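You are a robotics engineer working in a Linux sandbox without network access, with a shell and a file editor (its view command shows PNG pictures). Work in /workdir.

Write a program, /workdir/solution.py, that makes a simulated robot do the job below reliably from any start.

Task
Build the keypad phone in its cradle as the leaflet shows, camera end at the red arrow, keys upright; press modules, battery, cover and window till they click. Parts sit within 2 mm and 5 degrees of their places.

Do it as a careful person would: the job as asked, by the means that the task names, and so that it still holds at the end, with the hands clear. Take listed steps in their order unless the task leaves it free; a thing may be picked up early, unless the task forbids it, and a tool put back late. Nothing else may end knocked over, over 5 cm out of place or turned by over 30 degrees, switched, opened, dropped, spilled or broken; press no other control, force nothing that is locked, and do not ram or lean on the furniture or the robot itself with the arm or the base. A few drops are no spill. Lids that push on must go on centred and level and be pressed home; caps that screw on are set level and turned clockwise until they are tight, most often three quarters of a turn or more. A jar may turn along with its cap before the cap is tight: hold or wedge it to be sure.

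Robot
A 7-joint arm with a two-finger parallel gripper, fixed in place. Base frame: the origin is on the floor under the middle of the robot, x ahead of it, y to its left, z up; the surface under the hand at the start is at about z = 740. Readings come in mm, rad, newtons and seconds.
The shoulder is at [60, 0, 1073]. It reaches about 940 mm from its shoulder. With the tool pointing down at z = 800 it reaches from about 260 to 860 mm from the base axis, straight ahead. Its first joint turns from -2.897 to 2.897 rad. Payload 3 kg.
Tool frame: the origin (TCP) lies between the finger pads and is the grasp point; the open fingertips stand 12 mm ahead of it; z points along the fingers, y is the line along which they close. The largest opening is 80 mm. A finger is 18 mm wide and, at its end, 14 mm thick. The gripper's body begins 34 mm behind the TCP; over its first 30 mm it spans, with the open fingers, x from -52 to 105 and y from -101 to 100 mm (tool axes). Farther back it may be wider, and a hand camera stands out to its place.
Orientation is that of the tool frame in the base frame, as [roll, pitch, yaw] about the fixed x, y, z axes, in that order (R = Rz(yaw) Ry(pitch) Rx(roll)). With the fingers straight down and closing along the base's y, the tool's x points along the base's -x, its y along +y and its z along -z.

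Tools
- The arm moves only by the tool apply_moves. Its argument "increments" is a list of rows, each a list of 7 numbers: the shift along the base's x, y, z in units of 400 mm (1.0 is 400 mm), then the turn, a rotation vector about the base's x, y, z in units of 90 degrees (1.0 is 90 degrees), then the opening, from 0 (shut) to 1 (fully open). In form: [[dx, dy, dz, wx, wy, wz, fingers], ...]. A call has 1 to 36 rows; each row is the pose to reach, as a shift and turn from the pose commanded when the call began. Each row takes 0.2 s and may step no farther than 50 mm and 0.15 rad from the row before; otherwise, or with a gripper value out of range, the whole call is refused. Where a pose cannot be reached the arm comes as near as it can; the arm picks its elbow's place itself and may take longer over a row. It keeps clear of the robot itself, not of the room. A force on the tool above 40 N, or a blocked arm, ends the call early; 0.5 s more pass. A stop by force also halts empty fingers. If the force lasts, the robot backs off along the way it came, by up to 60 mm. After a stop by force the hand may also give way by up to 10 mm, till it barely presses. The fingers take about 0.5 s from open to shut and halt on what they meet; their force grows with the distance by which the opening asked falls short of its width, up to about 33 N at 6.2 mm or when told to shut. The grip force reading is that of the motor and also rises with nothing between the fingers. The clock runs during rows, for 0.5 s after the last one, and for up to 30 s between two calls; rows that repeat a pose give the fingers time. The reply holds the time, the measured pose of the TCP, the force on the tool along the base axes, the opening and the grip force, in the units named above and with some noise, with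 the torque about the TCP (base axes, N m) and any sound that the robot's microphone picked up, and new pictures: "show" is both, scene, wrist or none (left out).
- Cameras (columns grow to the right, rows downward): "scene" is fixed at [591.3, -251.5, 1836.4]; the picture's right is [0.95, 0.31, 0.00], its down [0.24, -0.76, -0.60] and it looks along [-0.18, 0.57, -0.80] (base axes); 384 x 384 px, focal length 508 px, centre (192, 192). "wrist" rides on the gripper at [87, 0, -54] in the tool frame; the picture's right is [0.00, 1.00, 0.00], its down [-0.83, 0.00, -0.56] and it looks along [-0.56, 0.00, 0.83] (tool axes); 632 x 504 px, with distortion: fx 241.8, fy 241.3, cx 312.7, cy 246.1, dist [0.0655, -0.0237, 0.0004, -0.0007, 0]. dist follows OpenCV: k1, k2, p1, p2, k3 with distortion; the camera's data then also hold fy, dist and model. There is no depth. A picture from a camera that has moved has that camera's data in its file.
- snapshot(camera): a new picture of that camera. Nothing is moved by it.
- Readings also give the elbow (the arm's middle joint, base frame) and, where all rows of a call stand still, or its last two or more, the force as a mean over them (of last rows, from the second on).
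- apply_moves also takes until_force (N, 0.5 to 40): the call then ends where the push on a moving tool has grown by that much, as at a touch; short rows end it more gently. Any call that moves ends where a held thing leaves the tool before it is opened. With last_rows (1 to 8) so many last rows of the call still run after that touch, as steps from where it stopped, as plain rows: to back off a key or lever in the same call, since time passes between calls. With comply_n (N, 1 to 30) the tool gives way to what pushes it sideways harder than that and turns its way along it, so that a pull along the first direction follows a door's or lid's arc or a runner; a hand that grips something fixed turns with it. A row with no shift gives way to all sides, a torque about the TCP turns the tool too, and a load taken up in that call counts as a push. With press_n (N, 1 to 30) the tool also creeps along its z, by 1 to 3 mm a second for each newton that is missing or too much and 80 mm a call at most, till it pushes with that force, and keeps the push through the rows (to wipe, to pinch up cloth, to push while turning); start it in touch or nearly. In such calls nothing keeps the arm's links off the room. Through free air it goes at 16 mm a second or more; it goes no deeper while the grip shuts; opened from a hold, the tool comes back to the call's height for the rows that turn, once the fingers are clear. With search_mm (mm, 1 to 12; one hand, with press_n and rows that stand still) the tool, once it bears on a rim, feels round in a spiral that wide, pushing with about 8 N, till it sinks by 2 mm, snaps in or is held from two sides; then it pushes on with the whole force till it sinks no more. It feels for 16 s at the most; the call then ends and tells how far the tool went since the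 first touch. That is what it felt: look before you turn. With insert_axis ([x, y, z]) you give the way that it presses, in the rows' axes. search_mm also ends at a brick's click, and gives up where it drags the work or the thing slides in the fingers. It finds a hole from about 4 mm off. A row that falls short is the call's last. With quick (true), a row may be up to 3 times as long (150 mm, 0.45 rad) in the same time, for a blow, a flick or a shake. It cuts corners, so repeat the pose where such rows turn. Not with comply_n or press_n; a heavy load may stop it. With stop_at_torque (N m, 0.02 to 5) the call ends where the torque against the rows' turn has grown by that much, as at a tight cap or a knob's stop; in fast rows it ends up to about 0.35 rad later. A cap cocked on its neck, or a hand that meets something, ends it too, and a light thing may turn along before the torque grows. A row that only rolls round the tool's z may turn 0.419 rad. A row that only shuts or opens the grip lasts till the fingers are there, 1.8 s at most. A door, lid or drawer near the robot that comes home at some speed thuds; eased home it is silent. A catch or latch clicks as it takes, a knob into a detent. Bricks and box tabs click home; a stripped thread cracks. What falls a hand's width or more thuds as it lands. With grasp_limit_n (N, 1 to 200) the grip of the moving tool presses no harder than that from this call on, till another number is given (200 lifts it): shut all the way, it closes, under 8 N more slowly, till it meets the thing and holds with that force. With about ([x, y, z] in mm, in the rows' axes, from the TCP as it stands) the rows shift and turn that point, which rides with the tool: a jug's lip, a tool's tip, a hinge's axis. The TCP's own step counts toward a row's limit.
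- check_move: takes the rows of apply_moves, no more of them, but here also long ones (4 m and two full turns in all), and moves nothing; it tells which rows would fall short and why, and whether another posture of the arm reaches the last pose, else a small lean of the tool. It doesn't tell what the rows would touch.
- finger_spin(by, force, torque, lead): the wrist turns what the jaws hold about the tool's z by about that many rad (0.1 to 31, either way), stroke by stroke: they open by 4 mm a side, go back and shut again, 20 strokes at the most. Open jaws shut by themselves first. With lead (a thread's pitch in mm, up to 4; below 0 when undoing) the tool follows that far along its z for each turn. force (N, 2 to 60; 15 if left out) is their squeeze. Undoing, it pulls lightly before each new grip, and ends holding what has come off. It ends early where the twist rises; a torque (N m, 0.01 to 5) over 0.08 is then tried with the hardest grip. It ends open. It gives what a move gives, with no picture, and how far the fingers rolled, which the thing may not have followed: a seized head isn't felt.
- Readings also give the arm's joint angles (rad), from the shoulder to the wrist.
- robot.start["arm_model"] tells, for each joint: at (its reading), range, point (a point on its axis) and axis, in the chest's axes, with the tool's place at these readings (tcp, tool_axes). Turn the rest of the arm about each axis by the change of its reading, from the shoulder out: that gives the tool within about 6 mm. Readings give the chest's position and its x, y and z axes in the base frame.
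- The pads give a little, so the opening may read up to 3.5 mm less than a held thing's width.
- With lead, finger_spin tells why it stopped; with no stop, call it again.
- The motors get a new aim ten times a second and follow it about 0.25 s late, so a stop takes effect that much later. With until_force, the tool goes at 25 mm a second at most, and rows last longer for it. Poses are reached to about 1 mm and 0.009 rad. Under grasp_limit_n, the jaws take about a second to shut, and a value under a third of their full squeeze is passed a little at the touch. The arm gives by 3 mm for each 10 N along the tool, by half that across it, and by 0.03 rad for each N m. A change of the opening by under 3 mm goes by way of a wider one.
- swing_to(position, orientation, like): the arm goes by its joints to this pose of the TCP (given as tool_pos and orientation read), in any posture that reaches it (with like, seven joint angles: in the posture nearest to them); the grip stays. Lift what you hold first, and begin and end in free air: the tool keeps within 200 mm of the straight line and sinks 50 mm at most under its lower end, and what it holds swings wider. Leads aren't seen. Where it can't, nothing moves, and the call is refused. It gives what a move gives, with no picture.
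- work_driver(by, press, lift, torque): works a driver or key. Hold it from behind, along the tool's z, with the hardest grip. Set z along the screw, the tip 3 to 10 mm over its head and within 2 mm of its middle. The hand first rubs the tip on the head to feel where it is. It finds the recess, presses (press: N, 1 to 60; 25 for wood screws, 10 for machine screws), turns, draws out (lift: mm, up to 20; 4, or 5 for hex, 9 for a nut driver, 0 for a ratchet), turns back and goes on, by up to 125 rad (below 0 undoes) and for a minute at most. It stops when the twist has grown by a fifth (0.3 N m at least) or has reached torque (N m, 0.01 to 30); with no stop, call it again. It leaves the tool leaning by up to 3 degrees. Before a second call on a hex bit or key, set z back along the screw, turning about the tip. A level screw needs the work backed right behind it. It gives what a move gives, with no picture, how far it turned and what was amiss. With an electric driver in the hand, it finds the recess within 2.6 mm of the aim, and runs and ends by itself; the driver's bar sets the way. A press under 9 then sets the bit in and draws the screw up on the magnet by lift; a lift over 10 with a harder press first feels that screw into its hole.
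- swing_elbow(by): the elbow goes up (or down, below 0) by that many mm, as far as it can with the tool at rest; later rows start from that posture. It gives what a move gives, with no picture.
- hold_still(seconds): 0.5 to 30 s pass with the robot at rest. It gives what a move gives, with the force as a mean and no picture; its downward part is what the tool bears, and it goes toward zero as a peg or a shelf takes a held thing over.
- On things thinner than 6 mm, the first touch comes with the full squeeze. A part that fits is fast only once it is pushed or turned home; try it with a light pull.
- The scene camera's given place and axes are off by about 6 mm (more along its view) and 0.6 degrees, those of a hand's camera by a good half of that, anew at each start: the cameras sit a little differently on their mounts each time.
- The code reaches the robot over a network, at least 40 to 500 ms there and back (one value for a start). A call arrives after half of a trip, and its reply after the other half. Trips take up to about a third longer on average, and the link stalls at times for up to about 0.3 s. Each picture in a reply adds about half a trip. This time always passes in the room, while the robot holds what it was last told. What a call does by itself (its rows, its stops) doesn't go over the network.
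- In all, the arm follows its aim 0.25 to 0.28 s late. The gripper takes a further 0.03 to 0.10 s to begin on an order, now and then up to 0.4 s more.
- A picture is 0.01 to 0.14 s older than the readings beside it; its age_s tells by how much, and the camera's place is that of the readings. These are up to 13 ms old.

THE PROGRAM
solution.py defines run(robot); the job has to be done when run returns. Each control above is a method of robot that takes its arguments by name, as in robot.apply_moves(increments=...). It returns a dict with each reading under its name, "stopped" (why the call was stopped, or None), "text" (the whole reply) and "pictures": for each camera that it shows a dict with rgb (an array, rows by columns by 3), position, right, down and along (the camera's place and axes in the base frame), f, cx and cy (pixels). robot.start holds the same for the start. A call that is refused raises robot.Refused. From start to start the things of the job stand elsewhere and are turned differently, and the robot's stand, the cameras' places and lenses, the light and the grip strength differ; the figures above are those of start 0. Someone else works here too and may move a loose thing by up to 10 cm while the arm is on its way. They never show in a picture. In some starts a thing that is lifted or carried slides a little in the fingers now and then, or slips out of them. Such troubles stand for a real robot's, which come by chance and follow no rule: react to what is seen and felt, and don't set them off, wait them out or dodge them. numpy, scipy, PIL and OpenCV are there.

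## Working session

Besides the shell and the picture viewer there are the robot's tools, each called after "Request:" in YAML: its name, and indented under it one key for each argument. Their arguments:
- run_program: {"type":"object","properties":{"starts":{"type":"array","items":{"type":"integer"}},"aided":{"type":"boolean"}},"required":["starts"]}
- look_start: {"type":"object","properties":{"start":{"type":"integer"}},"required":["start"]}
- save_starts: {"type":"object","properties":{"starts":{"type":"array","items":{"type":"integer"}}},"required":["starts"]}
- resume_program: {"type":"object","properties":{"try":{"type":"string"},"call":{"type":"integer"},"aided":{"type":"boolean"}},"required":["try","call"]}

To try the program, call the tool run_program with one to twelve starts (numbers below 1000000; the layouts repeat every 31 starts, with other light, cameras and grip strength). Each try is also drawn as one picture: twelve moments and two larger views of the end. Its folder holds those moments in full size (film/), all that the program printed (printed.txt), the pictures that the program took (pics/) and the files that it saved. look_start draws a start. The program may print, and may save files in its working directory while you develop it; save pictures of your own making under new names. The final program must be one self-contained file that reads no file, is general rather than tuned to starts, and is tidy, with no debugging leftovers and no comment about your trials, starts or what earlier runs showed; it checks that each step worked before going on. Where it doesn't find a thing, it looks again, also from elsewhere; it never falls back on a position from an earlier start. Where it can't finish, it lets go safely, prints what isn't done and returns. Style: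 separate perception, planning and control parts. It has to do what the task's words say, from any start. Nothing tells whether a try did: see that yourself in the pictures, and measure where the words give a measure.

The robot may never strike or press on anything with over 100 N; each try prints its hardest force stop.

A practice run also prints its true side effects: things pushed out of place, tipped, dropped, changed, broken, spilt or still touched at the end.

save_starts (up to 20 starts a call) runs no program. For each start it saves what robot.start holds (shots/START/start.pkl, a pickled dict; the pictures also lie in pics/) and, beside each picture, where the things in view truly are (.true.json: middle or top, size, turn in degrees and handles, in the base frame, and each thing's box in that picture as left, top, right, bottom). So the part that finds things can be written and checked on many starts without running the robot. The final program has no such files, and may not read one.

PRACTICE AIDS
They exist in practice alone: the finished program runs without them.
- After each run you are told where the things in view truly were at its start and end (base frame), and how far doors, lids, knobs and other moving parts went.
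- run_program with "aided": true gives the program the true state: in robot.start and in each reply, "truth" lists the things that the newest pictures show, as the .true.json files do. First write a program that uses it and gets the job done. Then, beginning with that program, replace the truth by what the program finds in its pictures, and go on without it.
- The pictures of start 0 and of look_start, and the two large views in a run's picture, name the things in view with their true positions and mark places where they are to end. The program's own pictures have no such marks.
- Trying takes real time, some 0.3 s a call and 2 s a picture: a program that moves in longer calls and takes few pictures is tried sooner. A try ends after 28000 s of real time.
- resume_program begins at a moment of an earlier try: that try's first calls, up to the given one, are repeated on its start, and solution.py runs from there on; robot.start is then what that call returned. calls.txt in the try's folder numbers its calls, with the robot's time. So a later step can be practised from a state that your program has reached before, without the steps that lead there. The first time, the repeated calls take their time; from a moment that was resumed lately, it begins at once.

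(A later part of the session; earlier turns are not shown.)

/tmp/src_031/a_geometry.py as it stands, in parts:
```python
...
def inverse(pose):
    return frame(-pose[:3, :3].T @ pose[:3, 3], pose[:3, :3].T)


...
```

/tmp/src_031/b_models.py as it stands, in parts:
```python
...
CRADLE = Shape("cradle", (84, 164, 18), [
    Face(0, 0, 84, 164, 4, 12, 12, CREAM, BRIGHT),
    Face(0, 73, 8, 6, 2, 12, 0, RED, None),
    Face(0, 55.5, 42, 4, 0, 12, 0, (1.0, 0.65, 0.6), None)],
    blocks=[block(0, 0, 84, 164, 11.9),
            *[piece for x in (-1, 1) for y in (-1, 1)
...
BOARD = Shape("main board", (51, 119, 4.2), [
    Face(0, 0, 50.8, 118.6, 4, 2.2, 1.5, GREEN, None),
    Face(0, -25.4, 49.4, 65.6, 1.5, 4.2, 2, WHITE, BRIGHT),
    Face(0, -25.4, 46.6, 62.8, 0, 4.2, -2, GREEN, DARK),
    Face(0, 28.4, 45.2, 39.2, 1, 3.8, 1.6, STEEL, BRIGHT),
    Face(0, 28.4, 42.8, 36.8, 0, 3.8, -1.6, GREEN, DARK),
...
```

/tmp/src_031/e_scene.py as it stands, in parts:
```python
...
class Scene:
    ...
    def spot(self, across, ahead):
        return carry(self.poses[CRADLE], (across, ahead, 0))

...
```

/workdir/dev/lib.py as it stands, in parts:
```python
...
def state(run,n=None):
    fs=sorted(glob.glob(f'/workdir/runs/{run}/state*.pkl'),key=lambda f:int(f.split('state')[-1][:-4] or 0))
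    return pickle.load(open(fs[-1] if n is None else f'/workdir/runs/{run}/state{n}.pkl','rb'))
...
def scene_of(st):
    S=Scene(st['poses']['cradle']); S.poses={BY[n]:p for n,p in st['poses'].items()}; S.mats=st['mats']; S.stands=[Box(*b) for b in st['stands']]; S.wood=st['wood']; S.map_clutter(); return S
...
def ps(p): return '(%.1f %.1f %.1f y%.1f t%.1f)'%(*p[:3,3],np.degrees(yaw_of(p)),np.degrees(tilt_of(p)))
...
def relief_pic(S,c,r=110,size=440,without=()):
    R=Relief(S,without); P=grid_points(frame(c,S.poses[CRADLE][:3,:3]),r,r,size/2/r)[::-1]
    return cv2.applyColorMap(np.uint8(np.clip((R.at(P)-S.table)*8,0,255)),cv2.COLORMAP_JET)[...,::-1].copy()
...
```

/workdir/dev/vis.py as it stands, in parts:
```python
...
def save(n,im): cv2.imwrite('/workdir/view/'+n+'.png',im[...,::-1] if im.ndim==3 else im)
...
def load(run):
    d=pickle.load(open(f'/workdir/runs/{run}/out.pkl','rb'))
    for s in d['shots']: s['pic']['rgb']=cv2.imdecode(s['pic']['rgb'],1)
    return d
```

```bash
cd /workdir && cat dev/v3.py dev/lib.py dev/debug.py dev/trace.py dev/stress.py dev/resume.py; ls runs | tail -20; ls runs/032_start4 | head -30
```

```text
from lib import *
import time
st=state('030_start73',193); m=mount_of(st); S=scene_of(st); del S.poses[BOARD]
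p=pickle.load(open('/tmp/b73.pkl','rb')); R=Relief(S); tried=[]
for k in range(5):
    t=time.time(); pad,sh=choose_drag(BOARD,p,R,tried); tried.append((p,sh)); print(ps(pad),sh@S.poses[CRADLE][:3,:3],time.time()-t)
for y in (-100,-150):
  for x in (-56,):
    p=S.poses[CRADLE]@level((x,y,0),0); tried=[]
    for k in range(3):
        pad,sh=choose_drag(BOARD,p,R,tried); tried.append((p,sh)); print(y,pad is not None and (ps(pad),sh@S.poses[CRADLE][:3,:3]))
        if pad is None: break
print(S.inset([S.spot(0,-y) for y in (100,150,200)]))
import glob,sys,pickle
sys.path.insert(0,'/workdir/dev')
for f in sorted(glob.glob('/workdir/src/[a-z]_*.py')): exec(compile(open(f).read(),f,'exec'))
import vis
from vis import save,grid,load
np.set_printoptions(precision=2,suppress=True,linewidth=160)
NAMES={'back shell':SHELL,'main board':BOARD,'number keypad':NUMBER_KEYS,'call keypad':CALL_KEYS,'charging port':PORT,'flat battery':BATTERY,'vibration motor':MOTOR,'loudspeaker':SPEAKER,'square camera':CAMERA,'display':DISPLAY,'earpiece':EARPIECE,'front cover':COVER,'screen window':WINDOW}
def true_pose(t): return level([*t['centre'][:2],t['foot_top_z'][0]+(0 if t['tilt']==0 else 3)],deg(t['yaw']))
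def overlay(view,bodies,zoom=4,pad=12,size=None,reach=1.5,blockers=()):
    px=np.vstack([view.project(box_corners(b.shape.box(b.pose))) for b in bodies])
    lo=np.maximum(px.min(0)-pad,0).astype(int); hi=np.minimum(px.max(0)+pad,(632,504)).astype(int)
    if (hi-lo).min()<4: return np.zeros((10,10,3),np.uint8)
    if size: zoom=size/max(hi-lo)
    im=cv2.resize(view.rgb[lo[1]:hi[1],lo[0]:hi[0]],None,fx=zoom,fy=zoom,interpolation=cv2.INTER_CUBIC)
    for b in bodies:
        e=find_edges(view,b,reach,blockers)
        if not e.expected: continue
        err,_,w=edge_errors(view,b,e)
        for q,er,wt in zip(view.project(w),err,e.weight):
            c=(255,0,255) if wt==0 else (0,255,255) if abs(er)<0.7 else (255,0,0)
            cv2.circle(im,tuple(((q-lo+0.5)*zoom-0.5).round().astype(int).tolist()),1,c,-1)
    return im
def flat(view,pose,z,w,h,s):
    u=(np.arange(int(w*s))-(int(w*s)-1)/2)/s; v=-(np.arange(int(h*s))-(int(h*s)-1)/2)/s
    P=carry(pose,np.stack(np.broadcast_arrays(u[None,:],v[:,None],z),-1))
    q=view.project(P).astype(np.float32)
    return cv2.remap(view.rgb,q[...,0],q[...,1],cv2.INTER_CUBIC)
import json,os
def state(run,n=None):
    fs=sorted(glob.glob(f'/workdir/runs/{run}/state*.pkl'),key=lambda f:int(f.split('state')[-1][:-4] or 0))
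    return pickle.load(open(fs[-1] if n is None else f'/workdir/runs/{run}/state{n}.pkl','rb'))
def pic(run,n,mount=None,gap=80):
    p=json.load(open(f'/workdir/runs/{run}/pics/{n:03d}_wrist.json')); p['rgb']=cv2.imread(f'/workdir/runs/{run}/pics/{n:03d}_wrist.png')[...,::-1].copy()
    for k in ('position','right','down','along','dist'): p[k]=np.array(p[k])
    return View(p,gap,mount or Mount())
def mount_of(st):
    m=Mount(); m.error,m.tint=st['error'],st['tint']; return m
def six(v): return '[%.2f %.2f %.2f | %.1f %.1f %.1f]'%tuple(np.array(v)*[1,1,1,1e3,1e3,1e3])
BY={s.name:s for s in [CRADLE,*NAMES.values()]}
def scene_of(st):
    S=Scene(st['poses']['cradle']); S.poses={BY[n]:p for n,p in st['poses'].items()}; S.mats=st['mats']; S.stands=[Box(*b) for b in st['stands']]; S.wood=st['wood']; S.map_clutter(); return S
def gs(g): return '(%.0f %.0f %.1f) %.0f l%.0f r%.1f'%(*g.pose[:2,3],g.pose[2,3]-TIP,np.degrees(yaw_of(g.pose)),np.degrees(tilt_of(g.pose)),g.room)
def ps(p): return '(%.1f %.1f %.1f y%.1f t%.1f)'%(*p[:3,3],np.degrees(yaw_of(p)),np.degrees(tilt_of(p)))
def nth(run,k,mount=None,gap=80):
    fs=sorted(glob.glob(f'/workdir/runs/{run}/pics/*_wrist.json'),key=lambda f:int(os.path.basename(f).split('_')[0]))
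    return pic(run,int(os.path.basename(fs[k]).split('_')[0]),mount,gap)
def drops(pattern='022_*'):
    for d in sorted(glob.glob('/workdir/runs/'+pattern)):
        run=os.path.basename(d); st=state(run,None if 0 else min(int(f.split('state')[-1][:-4]) for f in glob.glob(d+'/state*.pkl'))); m=mount_of(st)
        for e in pickle.load(open(d+'/drops.pkl','rb')):
            e['run']=run; e['st']=dict(st,poses=e['poses']); e['mount']=m; e['shape']=BY[e['name']]
            e['views']=lambda e=e:[nth(e['run'],e['first']+k+1,e['mount']) for k in range(4)]
            yield e
def crop(v,c,r,size=180):
    q=v.project(np.array(c,float)); d=np.linalg.norm(v.camera[:3,3]-c); s=size/2/(r*v.focal[0]/d)
    return cv2.warpAffine(v.rgb,np.array([[s,0,size/2-s*q[0]],[0,s,size/2-s*q[1]]]),(size,size),flags=cv2.INTER_CUBIC)
def relief_pic(S,c,r=110,size=440,without=()):
    R=Relief(S,without); P=grid_points(frame(c,S.poses[CRADLE][:3,:3]),r,r,size/2/r)[::-1]
    return cv2.applyColorMap(np.uint8(np.clip((R.at(P)-S.table)*8,0,255)),cv2.COLORMAP_JET)[...,::-1].copy()
def over_relief(v,S,c,z,r=110,size=440,without=()):
    p=frame((c[0],c[1],0),S.poses[CRADLE][:3,:3]); a=flat(v,p,z,2*r,2*r,size/2/r); b=relief_pic(S,np.r_[c[:2],z],r,size,without)[:size,:size]
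    a=a[:size,:size].copy(); a[cv2.Canny(b,10,20)>0]=(255,0,255); return a
import re
def exams(pattern):
    """every examine call in the logs, with the truth"""
    for d in sorted(glob.glob('/workdir/runs/'+pattern)):
        run=os.path.basename(d); ns=sorted(int(f.split('state')[-1][:-4]) for f in glob.glob(d+'/state*.pkl')); m=None
        for l in open(d+'/log.txt'):
            g=re.match(r'(\d+)/(\d+) examine (.*) \((\S+) (\S+) (\S+) y(\S+) t(\S+)\) (\d)v -> \((\S+) (\S+) (\S+) y(\S+) t(\S+)\) m(\S+) r(\S+) T\[(\S+), (\S+)\] y(\S+) t(\S+) z\[(\S+), (\S+)\]',l)
            if not g: continue
            g=g.groups(); f=lambda a,b:np.array(g[a:b],float); n=int(g[0]); p=int(g[1]); nv=int(g[8])
            if m is None: m=mount_of(state(run,ns[0]))
            e=dict(run=run,n=n,shape=BY[g[2]],start=f(3,8),got=f(9,14),match=float(g[14]),rating=float(g[15]),T=f(16,22),mount=m,pics=p,nv=nv,sn=min([k for k in ns if k>=n] or ns[-1:]))
            e['true']=np.hypot(*(e['start'][:2]-e['T'][:2]))<18
            e['views']=lambda e=e:[nth(e['run'],e['pics']-e['nv']+k+1,e['mount']) for k in range(e['nv'])]
            yield e


import pickle, time
np.set_printoptions(precision=2,suppress=True,linewidth=160)
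NAMES={'back shell':SHELL,'main board':BOARD,'number keypad':NUMBER_KEYS,'call keypad':CALL_KEYS,'charging port':PORT,'flat battery':BATTERY,'vibration motor':MOTOR,'loudspeaker':SPEAKER,'square camera':CAMERA,'display':DISPLAY,'earpiece':EARPIECE,'front cover':COVER,'screen window':WINDOW}
def true_pose(t): return level([*t['centre'][:2],t['foot_top_z'][0]+(0 if t['tilt']==0 else 3)],deg(t['yaw']))
def six(v): return '[%.2f %.2f %.2f | %.1f %.1f %.1f]'%tuple(np.array(v)*[1,1,1,1e3,1e3,1e3])
class Spy:
    def __init__(s,robot): s.r=robot; s.start=robot.start; s.n=0; s.T={}; s.all={}; s.note(robot.start); s.Refused=robot.Refused; s.pics=0; s.say=print
    def note(s,r):
        for t in r.get('truth') or []: s.T[t['name']]=t; s.all[t['name'],tuple(t['centre'])]=t
    def __getattr__(s,name):
        f=getattr(s.r,name)
        def call(**k):
            r=f(**k); s.n+=1; s.note(r); s.pics+=len(r.get('pictures') or {})
            if name!='check_move':
                extra=[l for l in r['text'].split('\n') if not any(l.startswith(p) for p in ('time_s','tool_pos','orientation','contact_force','moment','finger_gap','gripper_force','joint','elbow','chest','mean force'))]
                extra=[l for l in extra if l.strip() and 'picture' not in l.lower()[:12] and '.png' not in l and not l.startswith('stops so far')]
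                if extra: s.say('   #%d'%s.n,' / '.join(extra)[:200])
            return r
        return call
LOG=open('log.txt','w')
def say(*a): print(*a,file=LOG,flush=True)
def tr(sh):
    t=SPY.T.get([k for k,s in NAMES.items() if s is sh][0]); return 'T%s y%s t%s z%s'%(t['centre'][:2],t['yaw'],t['tilt'],t['foot_top_z']) if t else ''
def ps(p): return '(%.1f %.1f %.1f y%.1f t%.1f)'%(*p[:3,3],np.degrees(yaw_of(p)),np.degrees(tilt_of(p)))
def spy(owner,name,text):
    f=getattr(owner,name) if owner else globals()[name]
    def g(*a,**k):
        r=f(*a,**k)
        try: t=text(r,*a,**k)
        except Exception as e: t='trace error %r'%e
        if t: say('%d/%d %s %s'%(SPY.n,SPY.pics,name,t))
        return r
    setattr(owner,name,g) if owner else globals().__setitem__(name,g)
def keep(s,tag):
    pickle.dump(dict(error=s.arm.mount.error,tint=s.arm.mount.tint,poses={k.name:v for k,v in s.scene.poses.items()},mats=s.scene.mats,stands=[tuple(b) for b in s.scene.stands],wood=s.scene.wood,T=SPY.T),open('state%d.pkl'%SPY.n,'wb')); return tag
def gs(g): return 'at(%.0f %.0f %.1f) yaw%.0f lean%.0f room%.1f'%(*g.pose[:2,3],g.pose[2,3]-TIP,np.degrees(yaw_of(g.pose)),180-np.degrees(tilt_of(g.pose)),g.room)
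spy(Assembler,'survey',lambda r,s:keep(s,'%s table %.2f %s'%(six(offset(s.arm.mount.error,np.eye(4))),s.scene.table,ps(s.scene.poses[CRADLE]))))
spy(Scene,'identify',lambda r,s,*a:' '.join('%s %.2f %s'%(b.shape.name[-6:],b.rating,ps(b.pose) if len(r)==1 else '') for b in r) or 'none')
spy(None,'recognise',lambda r,sh,p,*a:'%s %s -> %s %s'%(sh.name,ps(p),'%s m%.2f'%(ps(r.pose),r.match) if r else None,tr(sh)))
spy(None,'examine',lambda r,sh,p,v,*a:'%s %s %dv -> %s m%.2f r%.2f %s'%(sh.name,ps(p[0]),len(v),ps(r.pose),r.match,r.rating,tr(sh)))
spy(Assembler,'track_down',lambda r,s,st,l:keep(s,'%s'%(ps(s.scene.poses[st.shape]) if r else None)))
spy(Assembler,'push_home',lambda r,s,st,rub:'%s rub=%s'%(st.shape.name,rub))
spy(None,'choose_grip',lambda r,st,p,g,rel,m:'%s %s w%.0f cost%.1f fault%.1f'%(gs(r[0]),r[1],r[0].width,r[0].cost,fault(p@r[0].pose,r[0].width+2*r[0].room,rel)))
spy(None,'choose_drag',lambda r,sh,p,*a:'%s %s %s'%(ps(p),ps(r[0]),r[1]) if r[0] is not None else 'None')
spy(Assembler,'drag',lambda r,s,sh:'%s tool %s'%(r,ps(s.arm.tool)))
spy(None,'choose_spot',lambda r,*a:ps(r) if r is not None else 'None')
spy(Arm,'reach_down',lambda r,s,t:'%s %s f%.1f'%(r,six(offset(s.tool,t)),s.force[2]) if not r or s.force[2]>1.5 else '')
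def gr(r,s,sh,g,v):
    t='%s %s gap%.1f'%(r,ps(s.scene.poses[sh]),s.arm.gap)
    if r:
        p=s.arm.tool@s.hold.pose; b=fit([Body(sh,p,(1,1,.1,.02,.02,.05))],[s.arm.view],(3,2,1.5))[0]; m=fit([Body(sh,p,[1e-4]*6)],[s.arm.view],(1.5,))[0].match
        t+=' m%.2f %s free m%.2f %s'%(m,six(offset(g.pose@s.hold.pose,np.eye(4))),b.match,six(offset(b.pose,p)))
    return t
spy(Assembler,'grasp',gr)
spy(Assembler,'bring',lambda r,s,*a,**k:'' if r else 'FAILED hold=%s tool %s'%(bool(s.hold),ps(s.arm.tool)))
spy(None,'slid_pose',lambda r,sh,h,a,b:'%.2f %s'%(np.linalg.norm(corners_of(sh,r)-corners_of(sh,h),axis=1).max(),six(offset(r,h))))
_fb=Assembler.find_base
def fb(s,shape,views):
    p=s.scene.poses[shape]; b=_fb(s,shape,views); o=offset(b.pose,p)
    if s.hold or np.hypot(*o[:2])>.3 or b.match<.6: say('   base %s m%.2f moved %.2f %.2f %.1f'%(shape.name[-5:],b.match,o[0],o[1],o[5]*1e3))
    return b
Assembler.find_base=fb
spy(Arm,'settle',lambda r,s,t,*a:'' if r else 'FAILED %s'%six(offset(s.tool,t)))
spy(Arm,'bear_down',lambda r,s,f,low:'%s f%.1f/%.0f z%+.2f side %.1f %.1f'%('SNAP' if r else '',s.force[2],f,s.tool[2,3]-low,*s.force[:2]))
spy(Arm,'wiggle',lambda r,s,*a:'f%.1f'%s.force[2])
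spy(Assembler,'inspect',lambda r,s,st:'%s m%.2f lift%.2f %s'%(six(offset(r[0].pose,s.seat(st))),r[0].match,lift_of(st.shape,r[0].pose,s.seat(st)),tr(st.shape)))
_is=is_seated
def is_seated(b,seat):
    r=_is(b,seat)
    if not r: say('   not seated',b.shape.name,six(offset(b.pose,seat)),'m%.2f lift%.2f'%(b.match,lift_of(b.shape,b.pose,seat)))
    return r
spy(Assembler,'attempt',lambda r,s,st:keep(s,'%s %s t=%.0f cpu=%.0f\n'%(st.shape.name,st.shape in s.done,s.arm.reply['time_s'],time.process_time())) if st.shape in s.done or not r or s.attempts[st.shape]>=24 else 'again')
_run=run
def run(r):
    global SPY
    SPY=Spy(r); SPY.say=say
    try: _run(SPY)
    except Exception:
        import traceback; say(traceback.format_exc()); print(traceback.format_exc()[-300:])

# development only: makes the first carry of a part end with an opened hand, to exercise the recovery
def _run(r):
    rng=np.random.default_rng(int(r.start['pictures']['scene']['rgb'].sum()))
    A=Assembler(r); arm=A.arm; dropped=set(); move=Arm.move; bring=Assembler.bring
    chosen={s.shape for s in STEPS if rng.random()<DROP_RATE}; times=Counter({sh:1 for sh in chosen}); times.update(globals().get('TIMES',{})); chosen=set(times)
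    if 'KEEP' in globals(): STEPS[:]=[s for s in STEPS if s.shape in KEEP]; A.unheard=0
    def bad_bring(s,target,look=False):
        sh=s.hold.shape
        if look and sh in chosen and times[sh]>0:
            times[sh]-=1; s.attempts[sh]=1; travel=Assembler.travel
            def bad_travel(s,target,opening=None,look=False):
                Assembler.travel=travel; hold=s.hold
                points=np.vstack([hand_points(round(arm.gap)),grid_points(hold.pose,*(sh.size[:2]/2+4),.25).reshape(-1,3)])
                poses=route(arm.aim,target,points,6,Relief(s.scene,[sh]))
                rows=interpolate([arm.aim,poses[0],poses[0],*poses[3:-1:3],poses[-1],poses[-1],target],25,.13)[:33]
                k=rng.integers(3,max(len(rows)-1,4)); rows=rows[:k+3]; inc=arm.rows_to(rows); arm.opening=arm.gap+8
                for row in inc[k:]: row[6]=min(arm.opening/80,1)
                arm.read(r.apply_moves(increments=inc)); arm.aim=arm.tool; say('0/0 STRESS',sh.name,k,len(rows)); return False
            Assembler.travel=bad_travel
        return bring(s,target,look)
    Assembler.bring=bad_bring
    cg=choose_grip; sd=setting_down; tumble={s.shape for s in STEPS if s.shape.small and rng.random()<TUMBLE_RATE}; chosen-=tumble; now=[]
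    def bad_grip(st,pose,goal,relief,misses):
        if st.shape not in tumble: return cg(st,pose,goal,relief,misses)
        tumble.discard(st.shape); now.append(1); say('0/0 STRESS tumble',st.shape.name)
        G=[Grip(fingertips_at(0,0,1,y,deg(-20)),st.shape.size[0],3,0) for y in (ACROSS,ACROSS+np.pi)]
        return min(G,key=lambda g:grip_cost(g,pose,relief,[])),False
    def bad_setting(shape,held,gap):
        if not now or not A.hold: return sd(shape,held,gap)
        now.clear(); tool=downward((0,0,0),0,deg(70)); return raised(inverse(level((0,0,carry(tool,hand_points(gap))[:,2].min()),yaw_of(tool@held)))@tool,25)
    globals().update(choose_grip=bad_grip,setting_down=bad_setting)
    lp=Assembler.likely_places
    def near_only(s,st,last):
        global SURVEY,FARTHER
        keep_=SURVEY,FARTHER; SURVEY,FARTHER=[],[]
        g=lp(s,st,last); first=next(g,None); SURVEY,FARTHER=keep_
        if first is not None: yield first
        yield from g
        t=SPY.T.get([k for k,x in NAMES.items() if x is st.shape][0])
        if t:
            say('0/0 NOTFOUND',st.shape.name,tr(st.shape)); yield [level((*t['centre'][:2],s.scene.table+9),deg(t['yaw']))]
    Assembler.likely_places=near_only
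    att=Assembler.attempt
    def capped(s,st):
        ok=att(s,st)
        if st.shape not in s.done and (not ok or s.attempts[st.shape]>=10):
            say('0/0 attempt',st.shape.name,'False t=%d'%arm.reply['time_s'])
            if not st.shape.small: return False
            s.done.add(st.shape); s.unheard+=1; s.misses=[]; st.shape.lost=True
            t=SPY.T[[k for k,x in NAMES.items() if x is st.shape][0]]; p=level((*t['centre'][:2],t['foot_top_z'][1]-5),deg(t['yaw']))
            if covers(CRADLE,s.scene.poses[CRADLE],p[:3,3]): return False
            s.scene.stands.append(st.shape.box(p)); STEPS.remove(st); s.done.remove(st.shape); s.unheard-=1; s.scene.poses.pop(st.shape,None)
        return True
    Assembler.attempt=capped
    left=A.build(); A.withdraw(); print('Not done: '+', '.join(left) if left else 'The phone is assembled.')

# development only: goes on from a saved state
def _run(r):
    st=pickle.load(open('/workdir/runs/%s/state%d.pkl'%RESUME[:2],'rb')); BY={s.name:s for s in [CRADLE,*NAMES.values()]}
    A=Assembler(r); A.arm.mount.error,A.arm.mount.tint=st['error'],st['tint']
    S=A.scene=Scene(st['poses']['cradle']); S.poses={BY[n]:p for n,p in st['poses'].items()}; S.mats=st['mats']; S.stands=[Box(*b) for b in st['stands']]; S.wood=st['wood']; S.map_clutter()
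    A.done={s.shape for s in STEPS[:RESUME[2]]}; A.unheard=A.clicks_missing(); sh=STEPS[RESUME[2]].shape
    S.poses[sh]=level((*RESUME[3],S.table),0); A.astray.add(sh); del STEPS[RESUME[2]+1+RESUME[4]:]
    A.survey=lambda:True; A.arm.look(); A.phone_views=[A.look_from(close_view(S.spot(0,0)+20*UP,S.facing,Relief(S)))]
    left=A.build(); A.withdraw(); print('Not done: '+', '.join(left) if left else 'Done.')
029_start70
029_start71
029_start72
029_start73
029_start74
029_start75
029_start76
029_start77
029_start78
029_start79
030_start73
031_start73
032_start0
032_start1
032_start2
032_start3
032_start4
032_start5
032_start6
032_start7
calls.txt
film
film.png
log.txt
pics
printed.txt
solution.py
state102.pkl
state12.pkl
state134.pkl
state143.pkl
state152.pkl
state161.pkl
state173.pkl
state18.pkl
state182.pkl
state192.pkl
state201.pkl
state213.pkl
state65.pkl
state81.pkl
state93.pkl
```

```bash
cd /workdir && for k in 4 5; do echo == $k; grep -E "STRESS|choose_drag|drag |examine|choose_grip|attempt|grasp|#" runs/032_start$k/log.txt | cut -c1-210 | tail -60; done; head -2 runs/032_start4/log.txt
```

```text
== 4
118/48 attempt again
119/49 choose_grip at(0 -5 2.6) yaw-90 lean0 room3.0 True w49 cost0.0 fault0.0
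124/51 grasp True (371.3 628.1 745.1 y-45.2 t0.0) gap48.6 m0.68 [-0.43 0.17 -0.28 | 1.6 -0.0 1.2] free m1.00 [-0.02 0.20 0.18 | -1.7 -0.8 0.2]
0/0 STRESS main board 6 9
127/51 attempt again
134/58 examine main board (410.4 575.6 749.1 y-45.0 t0.0) 4v -> (409.8 577.7 740.4 y-44.3 t0.1) m0.78 r0.78 T[410.0, 578.0] y-44.0 t0 z[740.0, 744.0]
134/58 choose_grip at(0 -5 2.6) yaw-90 lean0 room3.0 True w49 cost0.0 fault57.6
134/58 choose_drag (409.8 577.7 740.1 y-44.3 t0.0) (409.8 577.7 756.8 y45.0 t180.0) [21.21 21.21  0.  ]
   #136 stopped in row 7: the force on the tool changed by as much as was asked; the commanded pose now lies on the row's line, as far along as the tool got
138/58 drag True tool (430.9 599.1 774.0 y45.1 t179.6)
138/58 attempt again
143/63 examine main board (427.7 595.6 749.1 y-45.0 t0.0) 4v -> (427.2 595.5 740.5 y-44.8 t0.1) m0.79 r0.79 T[428.0, 596.0] y-45.0 t0 z[740.0, 744.0]
143/63 choose_grip at(0 -5 2.6) yaw-90 lean0 room3.0 True w49 cost0.0 fault57.6
143/63 choose_drag (427.2 595.5 740.1 y-44.8 t0.0) (427.2 595.5 756.8 y45.0 t180.0) [35.36 35.35  0.  ]
   #145 stopped in row 7: the force on the tool changed by as much as was asked; the commanded pose now lies on the row's line, as far along as the tool got
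147/63 drag True tool (462.4 631.4 773.3 y45.0 t180.0)
147/63 attempt again
152/68 examine main board (445.9 614.2 749.1 y-45.0 t0.0) 4v -> (444.7 613.4 740.5 y-45.8 t0.2) m0.74 r0.74 T[446.0, 614.0] y-46.0 t0 z[740.0, 744.0]
152/68 choose_grip at(0 -35 2.6) yaw-90 lean0 room1.5 True w49 cost1.4 fault28.8
152/68 choose_drag (444.7 613.4 740.1 y-45.8 t0.0) (444.7 613.4 756.8 y45.0 t180.0) [21.21 21.21  0.  ]
   #154 stopped in row 7: the force on the tool changed by as much as was asked; the commanded pose now lies on the row's line, as far along as the tool got
156/68 drag True tool (466.0 634.4 774.2 y44.8 t179.9)
156/68 attempt again
161/73 examine main board (452.6 621.3 749.1 y-45.0 t0.0) 4v -> (453.8 623.2 740.5 y-46.1 t0.2) m0.92 r0.92 T[455.0, 624.0] y-46.0 t0 z[740.0, 744.0]
161/73 choose_grip at(0 -35 2.6) yaw-90 lean0 room1.5 True w49 cost1.4 fault28.8
161/73 choose_drag (453.8 623.2 740.1 y-46.1 t0.0) (453.8 623.2 756.8 y45.0 t180.0) [11.51  9.61  0.  ]
   #163 stopped in row 6: the force on the tool changed by as much as was asked; the commanded pose now lies on the row's line, as far along as the tool got
165/73 drag True tool (464.9 633.2 774.4 y44.8 t179.9)
165/73 attempt again
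173/80 examine main board (458.6 626.1 749.1 y-45.0 t0.0) 4v -> (460.4 629.5 740.3 y-45.7 t0.1) m0.76 r0.76 T[461.0, 630.0] y-46.0 t0 z[740.0, 744.0]
173/80 choose_grip at(0 -35 2.6) yaw-90 lean0 room1.5 True w49 cost1.4 fault47.1
173/80 choose_drag (460.4 629.5 740.1 y-45.7 t0.0) (460.4 629.5 756.8 y45.0 t180.0) [11.51  9.61  0.  ]
   #175 stopped in row 7: the force on the tool changed by as much as was asked; the commanded pose now lies on the row's line, as far along as the tool got
177/80 drag True tool (472.8 639.5 774.3 y45.3 t180.0)
177/80 attempt again
182/85 examine main board (465.3 632.4 749.1 y-45.0 t0.0) 4v -> (466.7 634.6 740.3 y-45.7 t0.5) m0.76 r0.76 T[467.0, 635.0] y-46.0 t0 z[740.0, 744.0]
182/85 choose_grip at(0 -5 2.6) yaw-90 lean0 room3.0 True w49 cost0.0 fault28.8
182/85 choose_drag (466.7 634.6 740.1 y-45.7 t0.0) (466.7 634.6 756.8 y180.0 t180.0) [10.61 10.61  0.  ]
   #185 stopped in row 7: the force on the tool changed by as much as was asked; the commanded pose now lies on the row's line, as far along as the tool got
187/85 drag True tool (477.1 645.0 774.0 y-179.9 t179.9)
187/85 attempt again
192/90 examine main board (470.6 638.5 749.1 y-45.0 t0.0) 4v -> (472.1 640.7 740.4 y-45.2 t0.1) m0.82 r0.82 T[473.0, 641.0] y-45.0 t0 z[740.0, 744.0]
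192/90 choose_grip at(0 -5 2.6) yaw-90 lean0 room3.0 True w49 cost0.0 fault8.1
192/90 choose_drag (472.1 640.7 740.1 y-45.2 t0.0) (472.1 640.7 756.8 y45.0 t180.0) [-10.61 -10.61   0.  ]
   #194 stopped in row 7: the force on the tool changed by as much as was asked; the commanded pose now lies on the row's line, as far along as the tool got
196/90 drag True tool (461.6 629.8 772.3 y44.9 t179.9)
196/90 attempt again
201/95 examine main board (464.9 633.5 749.1 y-45.0 t0.0) 4v -> (466.0 634.7 740.4 y-45.4 t0.2) m0.66 r0.66 T[467.0, 635.0] y-45.0 t0 z[740.0, 744.0]
201/95 choose_grip at(0 -5 2.6) yaw-90 lean0 room3.0 True w49 cost0.0 fault28.8
201/95 choose_drag (466.0 634.7 740.1 y-45.4 t0.0) (466.0 634.7 756.8 y45.0 t180.0) [-10.61 -10.61   0.  ]
   #203 stopped in row 7: the force on the tool changed by as much as was asked; the commanded pose now lies on the row's line, as far along as the tool got
205/95 drag True tool (454.7 624.1 771.6 y45.0 t179.9)
205/95 attempt again
213/102 examine main board (462.1 630.8 749.1 y-45.0 t0.0) 4v -> (462.0 631.6 740.2 y-45.4 t0.2) m0.78 r0.78 T[463.0, 632.0] y-45.0 t0 z[740.0, 744.0]
213/102 choose_grip at(0 -5 2.6) yaw-90 lean0 room3.0 True w49 cost0.0 fault28.8
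213/102 choose_drag (462.0 631.6 740.1 y-45.4 t0.0) (462.0 631.6 756.8 y45.0 t180.0) [ -9.77 -11.38   0.  ]
   #215 stopped in row 7: the force on the tool changed by as much as was asked; the commanded pose now lies on the row's line, as far along as the tool got
217/102 drag True tool (451.6 620.3 771.8 y44.9 t179.9)
217/102 attempt again
0/0 attempt main board False t=753
== 5
88/38 examine main board (424.0 650.6 749.2 y-45.0 t0.0) 4v -> (424.7 653.1 745.2 y-45.5 t0.2) m0.95 r0.95 T[424.0, 652.0] y-46.0 t0 z[745.0, 749.0]
88/38 choose_grip at(0 -5 2.6) yaw-90 lean0 room3.0 True w49 cost0.0 fault0.0
96/40 grasp True (424.8 653.1 745.2 y-45.5 t0.0) gap48.5 m0.57 [-0.05 0.50 0.07 | -2.6 0.0 1.2] free m1.00 [0.02 -0.59 -0.01 | -3.0 4.3 0.1]
0/0 STRESS main board 8 10
99/40 attempt again
106/47 examine main board (445.4 619.2 749.2 y-45.0 t0.0) 4v -> (445.5 623.0 740.4 y-45.6 t0.2) m0.97 r0.97 T[445.0, 622.0] y-46.0 t0 z[740.0, 744.0]
106/47 choose_grip at(0 -5 2.6) yaw-90 lean0 room3.0 True w49 cost0.0 fault28.8
106/47 choose_drag (445.5 623.0 740.2 y-45.6 t0.0) (445.5 623.0 756.9 y45.0 t180.0) [ 8.83 12.13  0.  ]
   #108 stopped in row 6: the force on the tool changed by as much as was asked; the commanded pose now lies on the row's line, as far along as the tool got
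110/47 drag True tool (454.4 635.0 773.5 y44.9 t179.9)
110/47 attempt again
115/52 examine main board (451.0 631.7 749.2 y-45.0 t0.0) 4v -> (451.9 632.9 740.3 y-45.7 t0.1) m1.00 r1.00 T[452.0, 632.0] y-46.0 t0 z[740.0, 744.0]
115/52 choose_grip at(0 -5 2.6) yaw-90 lean0 room3.0 True w49 cost0.0 fault28.8
115/52 choose_drag (451.9 632.9 740.2 y-45.7 t0.0) (451.9 632.9 756.9 y45.0 t180.0) [14.49  3.89  0.  ]
   #117 stopped in row 7: the force on the tool changed by as much as was asked; the commanded pose now lies on the row's line, as far along as the tool got
119/52 drag True tool (466.3 637.8 773.2 y44.9 t179.9)
119/52 attempt again
124/57 examine main board (456.4 633.5 749.2 y-45.0 t0.0) 4v -> (459.4 636.0 740.3 y-46.0 t0.2) m0.94 r0.94 T[459.0, 636.0] y-46.0 t0 z[740.0, 744.0]
124/57 choose_grip at(0 -35 2.6) yaw-90 lean0 room3.0 True w49 cost0.7 fault28.8
124/57 choose_drag (459.4 636.0 740.2 y-46.0 t0.0) (459.4 636.0 756.9 y45.0 t180.0) [ 8.83 12.13  0.  ]
   #126 stopped in row 7: the force on the tool changed by as much as was asked; the commanded pose now lies on the row's line, as far along as the tool got
128/57 drag True tool (468.1 647.8 774.5 y45.1 t180.0)
128/57 attempt again
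133/62 examine main board (461.6 641.5 749.2 y-45.0 t0.0) 4v -> (464.0 643.2 740.3 y-45.8 t0.1) m0.92 r0.92 T[464.0, 643.0] y-46.0 t0 z[740.0, 744.0]
133/62 choose_grip at(0 -35 2.6) yaw-90 lean0 room3.0 True w49 cost0.7 fault28.8
133/62 choose_drag (464.0 643.2 740.2 y-45.8 t0.0) (464.0 643.2 756.9 y45.0 t180.0) [13.71  6.09  0.  ]
   #135 stopped in row 7: the force on the tool changed by as much as was asked; the commanded pose now lies on the row's line, as far along as the tool got
137/62 drag True tool (477.5 649.9 774.0 y45.0 t179.8)
137/62 attempt again
145/69 examine main board (471.1 646.0 749.2 y-45.0 t0.0) 4v -> (472.3 647.6 740.3 y-46.2 t0.1) m0.97 r0.97 T[472.0, 647.0] y-46.0 t0 z[740.0, 744.0]
145/69 choose_grip at(0 -20 2.6) yaw-90 lean0 room3.0 True w49 cost0.3 fault28.8
145/69 choose_drag (472.3 647.6 740.2 y-46.2 t0.0) (472.3 647.6 756.9 y45.0 t180.0) [13.71  6.09  0.  ]
   #147 stopped in row 7: the force on the tool changed by as much as was asked; the commanded pose now lies on the row's line, as far along as the tool got
149/69 drag True tool (485.7 652.9 774.2 y45.1 t179.9)
149/69 attempt again
154/74 examine main board (476.0 647.1 749.2 y-45.0 t0.0) 4v -> (479.2 652.0 740.1 y-46.2 t0.1) m0.96 r0.96 T[479.0, 651.0] y-46.0 t0 z[740.0, 744.0]
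154/74 choose_grip at(0 -35 2.6) yaw-90 lean0 room3.0 True w49 cost0.7 fault28.8
154/74 choose_drag (479.2 652.0 740.2 y-46.2 t0.0) (479.2 652.0 756.9 y45.0 t180.0) [10.6  10.61  0.  ]
   #156 stopped in row 7: the force on the tool changed by as much as was asked; the commanded pose now lies on the row's line, as far along as the tool got
158/74 drag True tool (489.4 662.6 774.0 y45.1 t179.9)
158/74 attempt again
163/79 examine main board (483.1 656.0 749.2 y-45.0 t0.0) 4v -> (486.4 659.5 740.3 y-46.6 t0.3) m0.99 r0.99 T[486.0, 659.0] y-47.0 t0 z[740.0, 744.0]
163/79 choose_grip at(0 -35 2.6) yaw-90 lean0 room3.0 True w49 cost0.7 fault28.8
163/79 choose_drag (486.4 659.5 740.2 y-46.6 t0.0) (486.4 659.5 756.9 y45.0 t180.0) [-10.6  -10.61   0.  ]
   #165 stopped in row 7: the force on the tool changed by as much as was asked; the commanded pose now lies on the row's line, as far along as the tool got
167/79 drag True tool (476.3 648.3 772.5 y45.1 t180.0)
167/79 attempt again
172/84 examine main board (479.1 652.2 749.2 y-45.0 t0.0) 4v -> (482.0 655.9 740.4 y-46.7 t0.3) m0.94 r0.94 T[482.0, 655.0] y-47.0 t0 z[740.0, 744.0]
172/84 choose_grip at(0 -35 2.6) yaw-90 lean0 room3.0 True w49 cost0.7 fault28.8
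172/84 choose_drag (482.0 655.9 740.2 y-46.7 t0.0) (482.0 655.9 756.9 y45.0 t180.0) [ 1.58 14.92  0.  ]
   #174 stopped in row 7: the force on the tool changed by as much as was asked; the commanded pose now lies on the row's line, as far along as the tool got
176/84 drag True tool (483.5 671.0 773.6 y45.0 t179.7)
176/84 attempt again
184/91 examine main board (480.3 664.2 749.2 y-45.0 t0.0) 4v -> (483.4 667.9 740.4 y-46.4 t0.1) m0.99 r0.99 T[483.0, 667.0] y-46.0 t0 z[740.0, 744.0]
184/91 choose_grip at(0 -5 2.6) yaw-90 lean0 room3.0 True w49 cost0.0 fault28.8
184/91 choose_drag (483.4 667.9 740.2 y-46.4 t0.0) (483.4 667.9 756.9 y45.0 t180.0) [ -1.58 -14.92   0.  ]
   #186 stopped in row 7: the force on the tool changed by as much as was asked; the commanded pose now lies on the row's line, as far along as the tool got
188/91 drag True tool (481.5 652.5 772.4 y45.2 t179.9)
188/91 attempt again
0/0 attempt main board False t=648
   #10 stopped in row 12: the force on the tool changed by as much as was asked; the commanded pose now lies on the row's line, as far along as the tool got
12/8 identify  board 0.94  keypad 0.94  peaker 0.94   shell 0.91  camera 0.90  g port 0.90  window 0.89  isplay 0.88  attery 0.86  keypad 0.81  rpiece 0.75   motor 0.72   cover 0.71 
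```

```bash
cd /workdir && cat src/b_models.py | sed -n 1,170p
```

```text
# ======================================================================================
# Shape models
# ======================================================================================
# A part's frame lies in the middle of its underside, with y towards the phone's camera end.

WHITE, PALE, STEEL = (1.2, 1.2, 1.2), (1.0, 1.0, 1.0), (0.8, 0.8, 0.82)
SHADE, BLACK, CREAM = (0.5, 0.5, 0.5), (0.25, 0.26, 0.28), (1.1, 1.08, 0.95)
RED, GREEN, BLUE = (0.95, 0.24, 0.23), (0.24, 0.49, 0.3), (0.19, 0.26, 0.5)
ORANGE, YELLOW = (0.92, 0.5, 0.14), (1.05, 0.85, 0.08)

BRIGHT, DARK, ANY = (1, 1, 1), (-1, -1, -1), (0, 0, 0)
REDDER, GREENER, BLUER = (2, -1, -1), (-1, 2, -1), (-1, 0, 1)
WARMER, LESS_RED = (1, 0, -1), (-2, 1, 1)

# A rounded rectangle seen from above.  z: height of its upper edge; step: how far it stands
# above (+) or lies below (-) what is around it; contrast: how its colour differs from that
# (None: no usable edge); colour: relative to the parts boards' grey (None: see-through);
# sides: which of its sides show as edges.
Face = namedtuple("Face", "x y width length radius z step colour contrast sides", defaults=["xy"])


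def outline(face, spacing):
    """Points along the edge of a face, with their outward normals."""
    a, b, r = face.width / 2, face.length / 2, face.radius
    points, normals = [], []
    for nx, ny, half, out in ((1, 0, b, a), (-1, 0, b, a), (0, 1, a, b), (0, -1, a, b)):
        span = half - max(r, 0.7)
        count = int(np.ceil(2 * span / spacing)) if span > 0.2 and "yx"[nx != 0] in face.sides else 0
        for i in range(count):
            along = span * ((2 * i + 1) / count - 1)
            points.append((nx * out + abs(ny) * along, ny * out + abs(nx) * along))
            normals.append((nx, ny))
    arcs = int(r * np.pi / 2 / spacing + 0.5) if r >= 2 else 0
    for i in range(4 * arcs):
        n = heading((i + 0.5) * np.pi / 2 / arcs)[:2]
        points.append(np.sign(n) * (a - r, b - r) + r * n)
        normals.append(n)
    return np.reshape(points, (-1, 2)) + (face.x, face.y), np.reshape(normals, (-1, 2))


class Shape:
    """What a thing looks like: its faces, and the edge points taken from them.

    blocks: the boxes of which it is made, if one is too rough; surround: the usual brightness around it
    and how much that counts; scale: points to the mm with which to search for it; legend: its print;
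    small: whether it may come to lie on its side or back if it falls."""

    def __init__(self, name, size, faces, symmetry=1, blocks=(), surround=(0.85, 0.2), scale=None, legend=(), small=False):
        self.name, self.size, self.faces, self.symmetry = name, np.array(size, float), faces, symmetry
        self.blocks, self.surround, self.legend, self.small = blocks, surround, legend, small
        self.scale = scale or float(np.clip(22 / np.sqrt(size[0] * size[1]), 0.3, 0.8))
        spacing = float(np.clip(max(size) / 40, 1.0, 2.5))
        rows = []
        for face in faces:
            if face.contrast is not None:
                for p, n in zip(*outline(face, spacing)):
                    rows.append([*p, face.z, *n, 0, face.step, *face.contrast])
        rows = np.array(rows, float)
        self.points, self.normals, self.steps = rows[:, :3], rows[:, 3:6], rows[:, 6]
        self.contrasts = unit(rows[:, 7:])
        self.face_z = float(np.median(self.points[:, 2]))

    def box(self, pose, margin=0.0):
        half = self.size[:2] / 2 + margin
        return Box(pose, (*-half, 0.0), (*half, self.size[2]))

    def boxes(self, pose):
        return [Box(pose, *block) for block in self.blocks] or [self.box(pose)]


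@lru_cache(maxsize=40)
def on_dark(shape):
    """The shape as it is searched for on the wood or in the shell, rather than on a parts board."""
    other = copy(shape)
    other.surround = 0.35, shape.surround[1]
    return other


@lru_cache(maxsize=20)
def blanks(shape):
    """The plain boxes that a small part looks like from above when it lies on its side or on its back."""
    width, length, height = shape.size
    sizes = [(width, height, length), (width, length, height)] if shape.small else []
    return [Shape(shape.name, (x, y, z), [Face(0, 0, x, y, 0.5, z, z, shape.faces[0].colour, ANY)], 2) for x, y, z in sizes]


def block(x, y, width, length, top, bottom=0.0):
    return (x - width / 2, y - length / 2, bottom), (x + width / 2, y + length / 2, top)


def pocket(y, width, length):
    return Face(0, y, width + 0.55, length + 0.55, 0, 4.5, -1.8, (0.2, 0.2, 0.22), WARMER)


CRADLE = Shape("cradle", (84, 164, 18), [
    Face(0, 0, 84, 164, 4, 12, 12, CREAM, BRIGHT),
    Face(0, 73, 8, 6, 2, 12, 0, RED, None),
    Face(0, 55.5, 42, 4, 0, 12, 0, (1.0, 0.65, 0.6), None)],
    blocks=[block(0, 0, 84, 164, 11.9),
            *[piece for x in (-1, 1) for y in (-1, 1)
              for piece in (block(31 * x, 57 * y, 5.2, 22, 18), block(24.3 * x, 65.2 * y, 18.6, 5.6, 18))]],
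    surround=(0.5, 1.0))
MAT = Shape("parts board", (220, 300, 5), [Face(0, 0, 220, 300, 8, 5, 5, PALE, BLUER)], symmetry=2)
SHELL = Shape("back shell", (56, 124, 9.5), [
    Face(0, 0, 55.9, 123.9, 7, 9.5, 8, BLUE, BLUER),
    pocket(49, 12, 12), pocket(29, 26, 15), pocket(11, 15, 8), pocket(-21, 34, 46), pocket(-53, 28, 9)],
    blocks=[block(0, 0, 56, 124, 4.4, 1.5),
            *[piece for side in (-1, 1)
              for piece in (block(27 * side, 0, 2, 124, 9.5, 1.5), block(0, 61 * side, 56, 2, 9.5, 1.5),
                            block(20 * side, 53, 2.4, 2.4, 13), block(20 * side, 53, 5, 5, 7.3),
                            block(23 * side, -55, 5, 5, 7.3))]],
    surround=(0.55, 0.2))
CAMERA = Shape("camera", (12, 12, 5), [
    Face(0, 0, 11.7, 11.7, 0.5, 5.3, 5, STEEL, BRIGHT),
    Face(0, 0, 8, 8, 0, 5.55, 0, ORANGE, WARMER)], symmetry=4, small=True)
PORT = Shape("charging port", (28, 9, 5), [
    Face(0, 0, 27.8, 8.9, 0.5, 4.9, 5, RED, ANY),
    Face(0, 0, 9, 9, 0, 5.3, 0, PALE, LESS_RED, "x")], symmetry=2, small=True)
SPEAKER = Shape("loudspeaker", (26, 15, 5), [
    Face(0, 0, 25.8, 14.85, 2, 5.2, 5, BLACK, ANY),
    Face(0, 0, 20.2, 10.7, 3.5, 5.45, 0, (0.72, 0.72, 0.74), BRIGHT)], symmetry=2, small=True)
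MOTOR = Shape("vibration motor", (15, 8, 5), [
    Face(0, 0, 14.75, 7.9, 1, 5.1, 5, YELLOW, ANY),
    Face(0, 0, 11, 4.4, 1, 5.2, 0, (0.9, 0.9, 0.9), BLUER)], symmetry=2, small=True)
BATTERY = Shape("battery", (34, 46, 5), [
    Face(0, 0, 34, 46, 0.5, 5.6, 5, WHITE, ANY),
    Face(0, 20, 34, 6, 0, 5.7, 0, BLACK, DARK),
    *[Face(x, 20.6, 3.3, 4.1, 0, 5.7, 0, (1.1, 0.8, 0.3), WARMER) for x in (-6, 0, 6)],
    Face(0, -14, 23, 7, 0, 5, 0, (0.75, 0.75, 0.75), None)])
BOARD = Shape("main board", (51, 119, 4.2), [
    Face(0, 0, 50.8, 118.6, 4, 2.2, 1.5, GREEN, None),
    Face(0, -25.4, 49.4, 65.6, 1.5, 4.2, 2, WHITE, BRIGHT),
    Face(0, -25.4, 46.6, 62.8, 0, 4.2, -2, GREEN, DARK),
    Face(0, 28.4, 45.2, 39.2, 1, 3.8, 1.6, STEEL, BRIGHT),
    Face(0, 28.4, 42.8, 36.8, 0, 3.8, -1.6, GREEN, DARK),
    *[Face(x, y, 5, 5, 2.5, 2.4, 0, PALE, None) for x in (-14, 0, 14) for y in (-2, -17, -28, -39, -50)]])
DISPLAY = Shape("display", (42, 36, 6), [
    Face(0, 0, 41.8, 35.8, 0.5, 5.9, 6, PALE, ANY),
    Face(0, 0, 38, 32, 0, 6.15, 0, BLACK, DARK)], symmetry=2)
EARPIECE = Shape("earpiece", (16, 6, 5), [
    Face(0, 0, 16, 6, 1, 5.4, 5, (1.0, 0.42, 0.14), ANY),
    Face(0, 0, 10.9, 2.8, 1, 5.65, 0, BLACK, BLUER)], symmetry=2, small=True)
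CALL_KEYS = Shape("call keypad", (46, 16, 9), [
    Face(0, 0, 44, 16, 1, 8, 8, BLACK, None),
    Face(-14, 0, 13, 13.8, 2, 8.85, 0, (0.3, 0.75, 0.38), GREENER),
    Face(0, 0, 13, 13.8, 2, 8.85, 0, (0.9, 0.9, 0.92), BRIGHT),
    Face(14, 0, 13, 13.8, 2, 8.85, 0, RED, REDDER)])
KEYS = [(x, y) for y in (16.5, 5.5, -5.5, -16.5) for x in (-14, 0, 14)]
NUMBER_KEYS = Shape("number keypad", (46, 45, 9), [
    Face(0, 0, 42, 44, 1, 8, 8, BLACK, None),
    *[Face(x, y, 12.9, 9.8, 2, 9, 0, (1.1, 1.1, 1.1), BRIGHT) for x, y in KEYS]],
    scale=0.8, legend=[((x, y + (2.3 if sign == "*" else 0.3)), sign) for (x, y), sign in zip(KEYS, "123456789*0+")])
COVER = Shape("front cover", (56, 124, 9), [
    Face(0, 0, 56, 124, 7, 8.9, 8.9, (0.9, 0.92, 0.98), ANY),
    Face(0, 28.5, 38.6, 32.8, 0, 8.9, -1.5, SHADE, DARK),
    Face(0, 28.5, 31, 25, 0, 0, 0, None, None),
    Face(0, -25.2, 43.2, 62.5, 0, 8.9, -1.5, SHADE, DARK),
    Face(0, -25.2, 36, 55, 0, 0, 0, None, None),
    Face(0, 53.5, 12, 2.4, 1, 8.9, 0, BLACK, DARK)],
    blocks=[block(0, -59.2, 56, 5.6, 8.8, 7.5), block(0, 9.1, 56, 6, 8.8, 7.5), block(0, 53.45, 56, 17.1, 8.8, 7.5),
            *[piece for side in (-1, 1)
              for piece in (block(24.8 * side, 0, 6.4, 124, 8.8, 7.5), block(23.65 * side, 28.5, 8.7, 33, 8.8, 7.5))]],
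    surround=(0.72, 0.3), scale=0.4)
WINDOW = Shape("screen window", (44, 38, 2), [
    Face(0, 0, 43.9, 37.9, 1, 2.1, 2, (0.18, 0.19, 0.2), DARK),
    Face(0, 0, 38.1, 32.2, 0, 2.2, 0, None, BRIGHT)], symmetry=2, surround=(0.8, 0.7))
```

```bash
cd /workdir/dev && export OMP_NUM_THREADS=1 OPENBLAS_NUM_THREADS=1 && cat > v4.py <<'E'
from lib import *
ims=[]
for run,n in (('032_start4',134),('032_start4',213),('032_start5',106),('030_start73',193)):
    st=state(run,n); S=scene_of(st); 
    if run.startswith('030'): S.poses[BOARD]=pickle.load(open('/tmp/b73.pkl','rb'))
    print(ps(S.poses[CRADLE]),[ps(inverse(S.poses[CRADLE])@m) for m in S.mats],ps(inverse(S.poses[CRADLE])@S.poses[BOARD]))
    ims.append(relief_pic(S,S.spot(0,-40),250,500))
save('a',np.vstack([np.hstack(ims[:2]),np.hstack(ims[2:])]))
E
grep -n "def save" vis.py; python v4.py
```

```text
18:def save(n,im): cv2.imwrite('/workdir/view/'+n+'.png',im[...,::-1] if im.ndim==3 else im)
(451.5 523.4 740.1 y-45.0 t0.0) ['(170.0 -59.1 0.0 y-5.1 t0.0)', '(-206.0 -20.3 0.0 y4.4 t0.0)'] (-67.9 8.9 0.0 y0.7 t0.0)
(451.5 523.4 740.1 y-45.0 t0.0) ['(170.0 -59.1 0.0 y-5.1 t0.0)', '(-206.0 -20.3 0.0 y4.4 t0.0)'] (-69.0 83.9 -0.0 y-0.4 t0.0)
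(488.4 559.4 740.2 y-45.0 t0.0) ['(176.3 -52.0 0.0 y8.9 t0.0)', '(-219.7 -26.3 0.0 y1.0 t0.0)'] (-75.2 14.6 -0.0 y-0.6 t0.0)
(524.0 594.0 739.9 y-45.0 t0.0) ['(164.4 -50.6 0.0 y-6.5 t0.0)', '(-190.5 -49.3 0.0 y-0.1 t0.0)'] (-55.3 4.7 9.2 y-0.1 t21.4)
```

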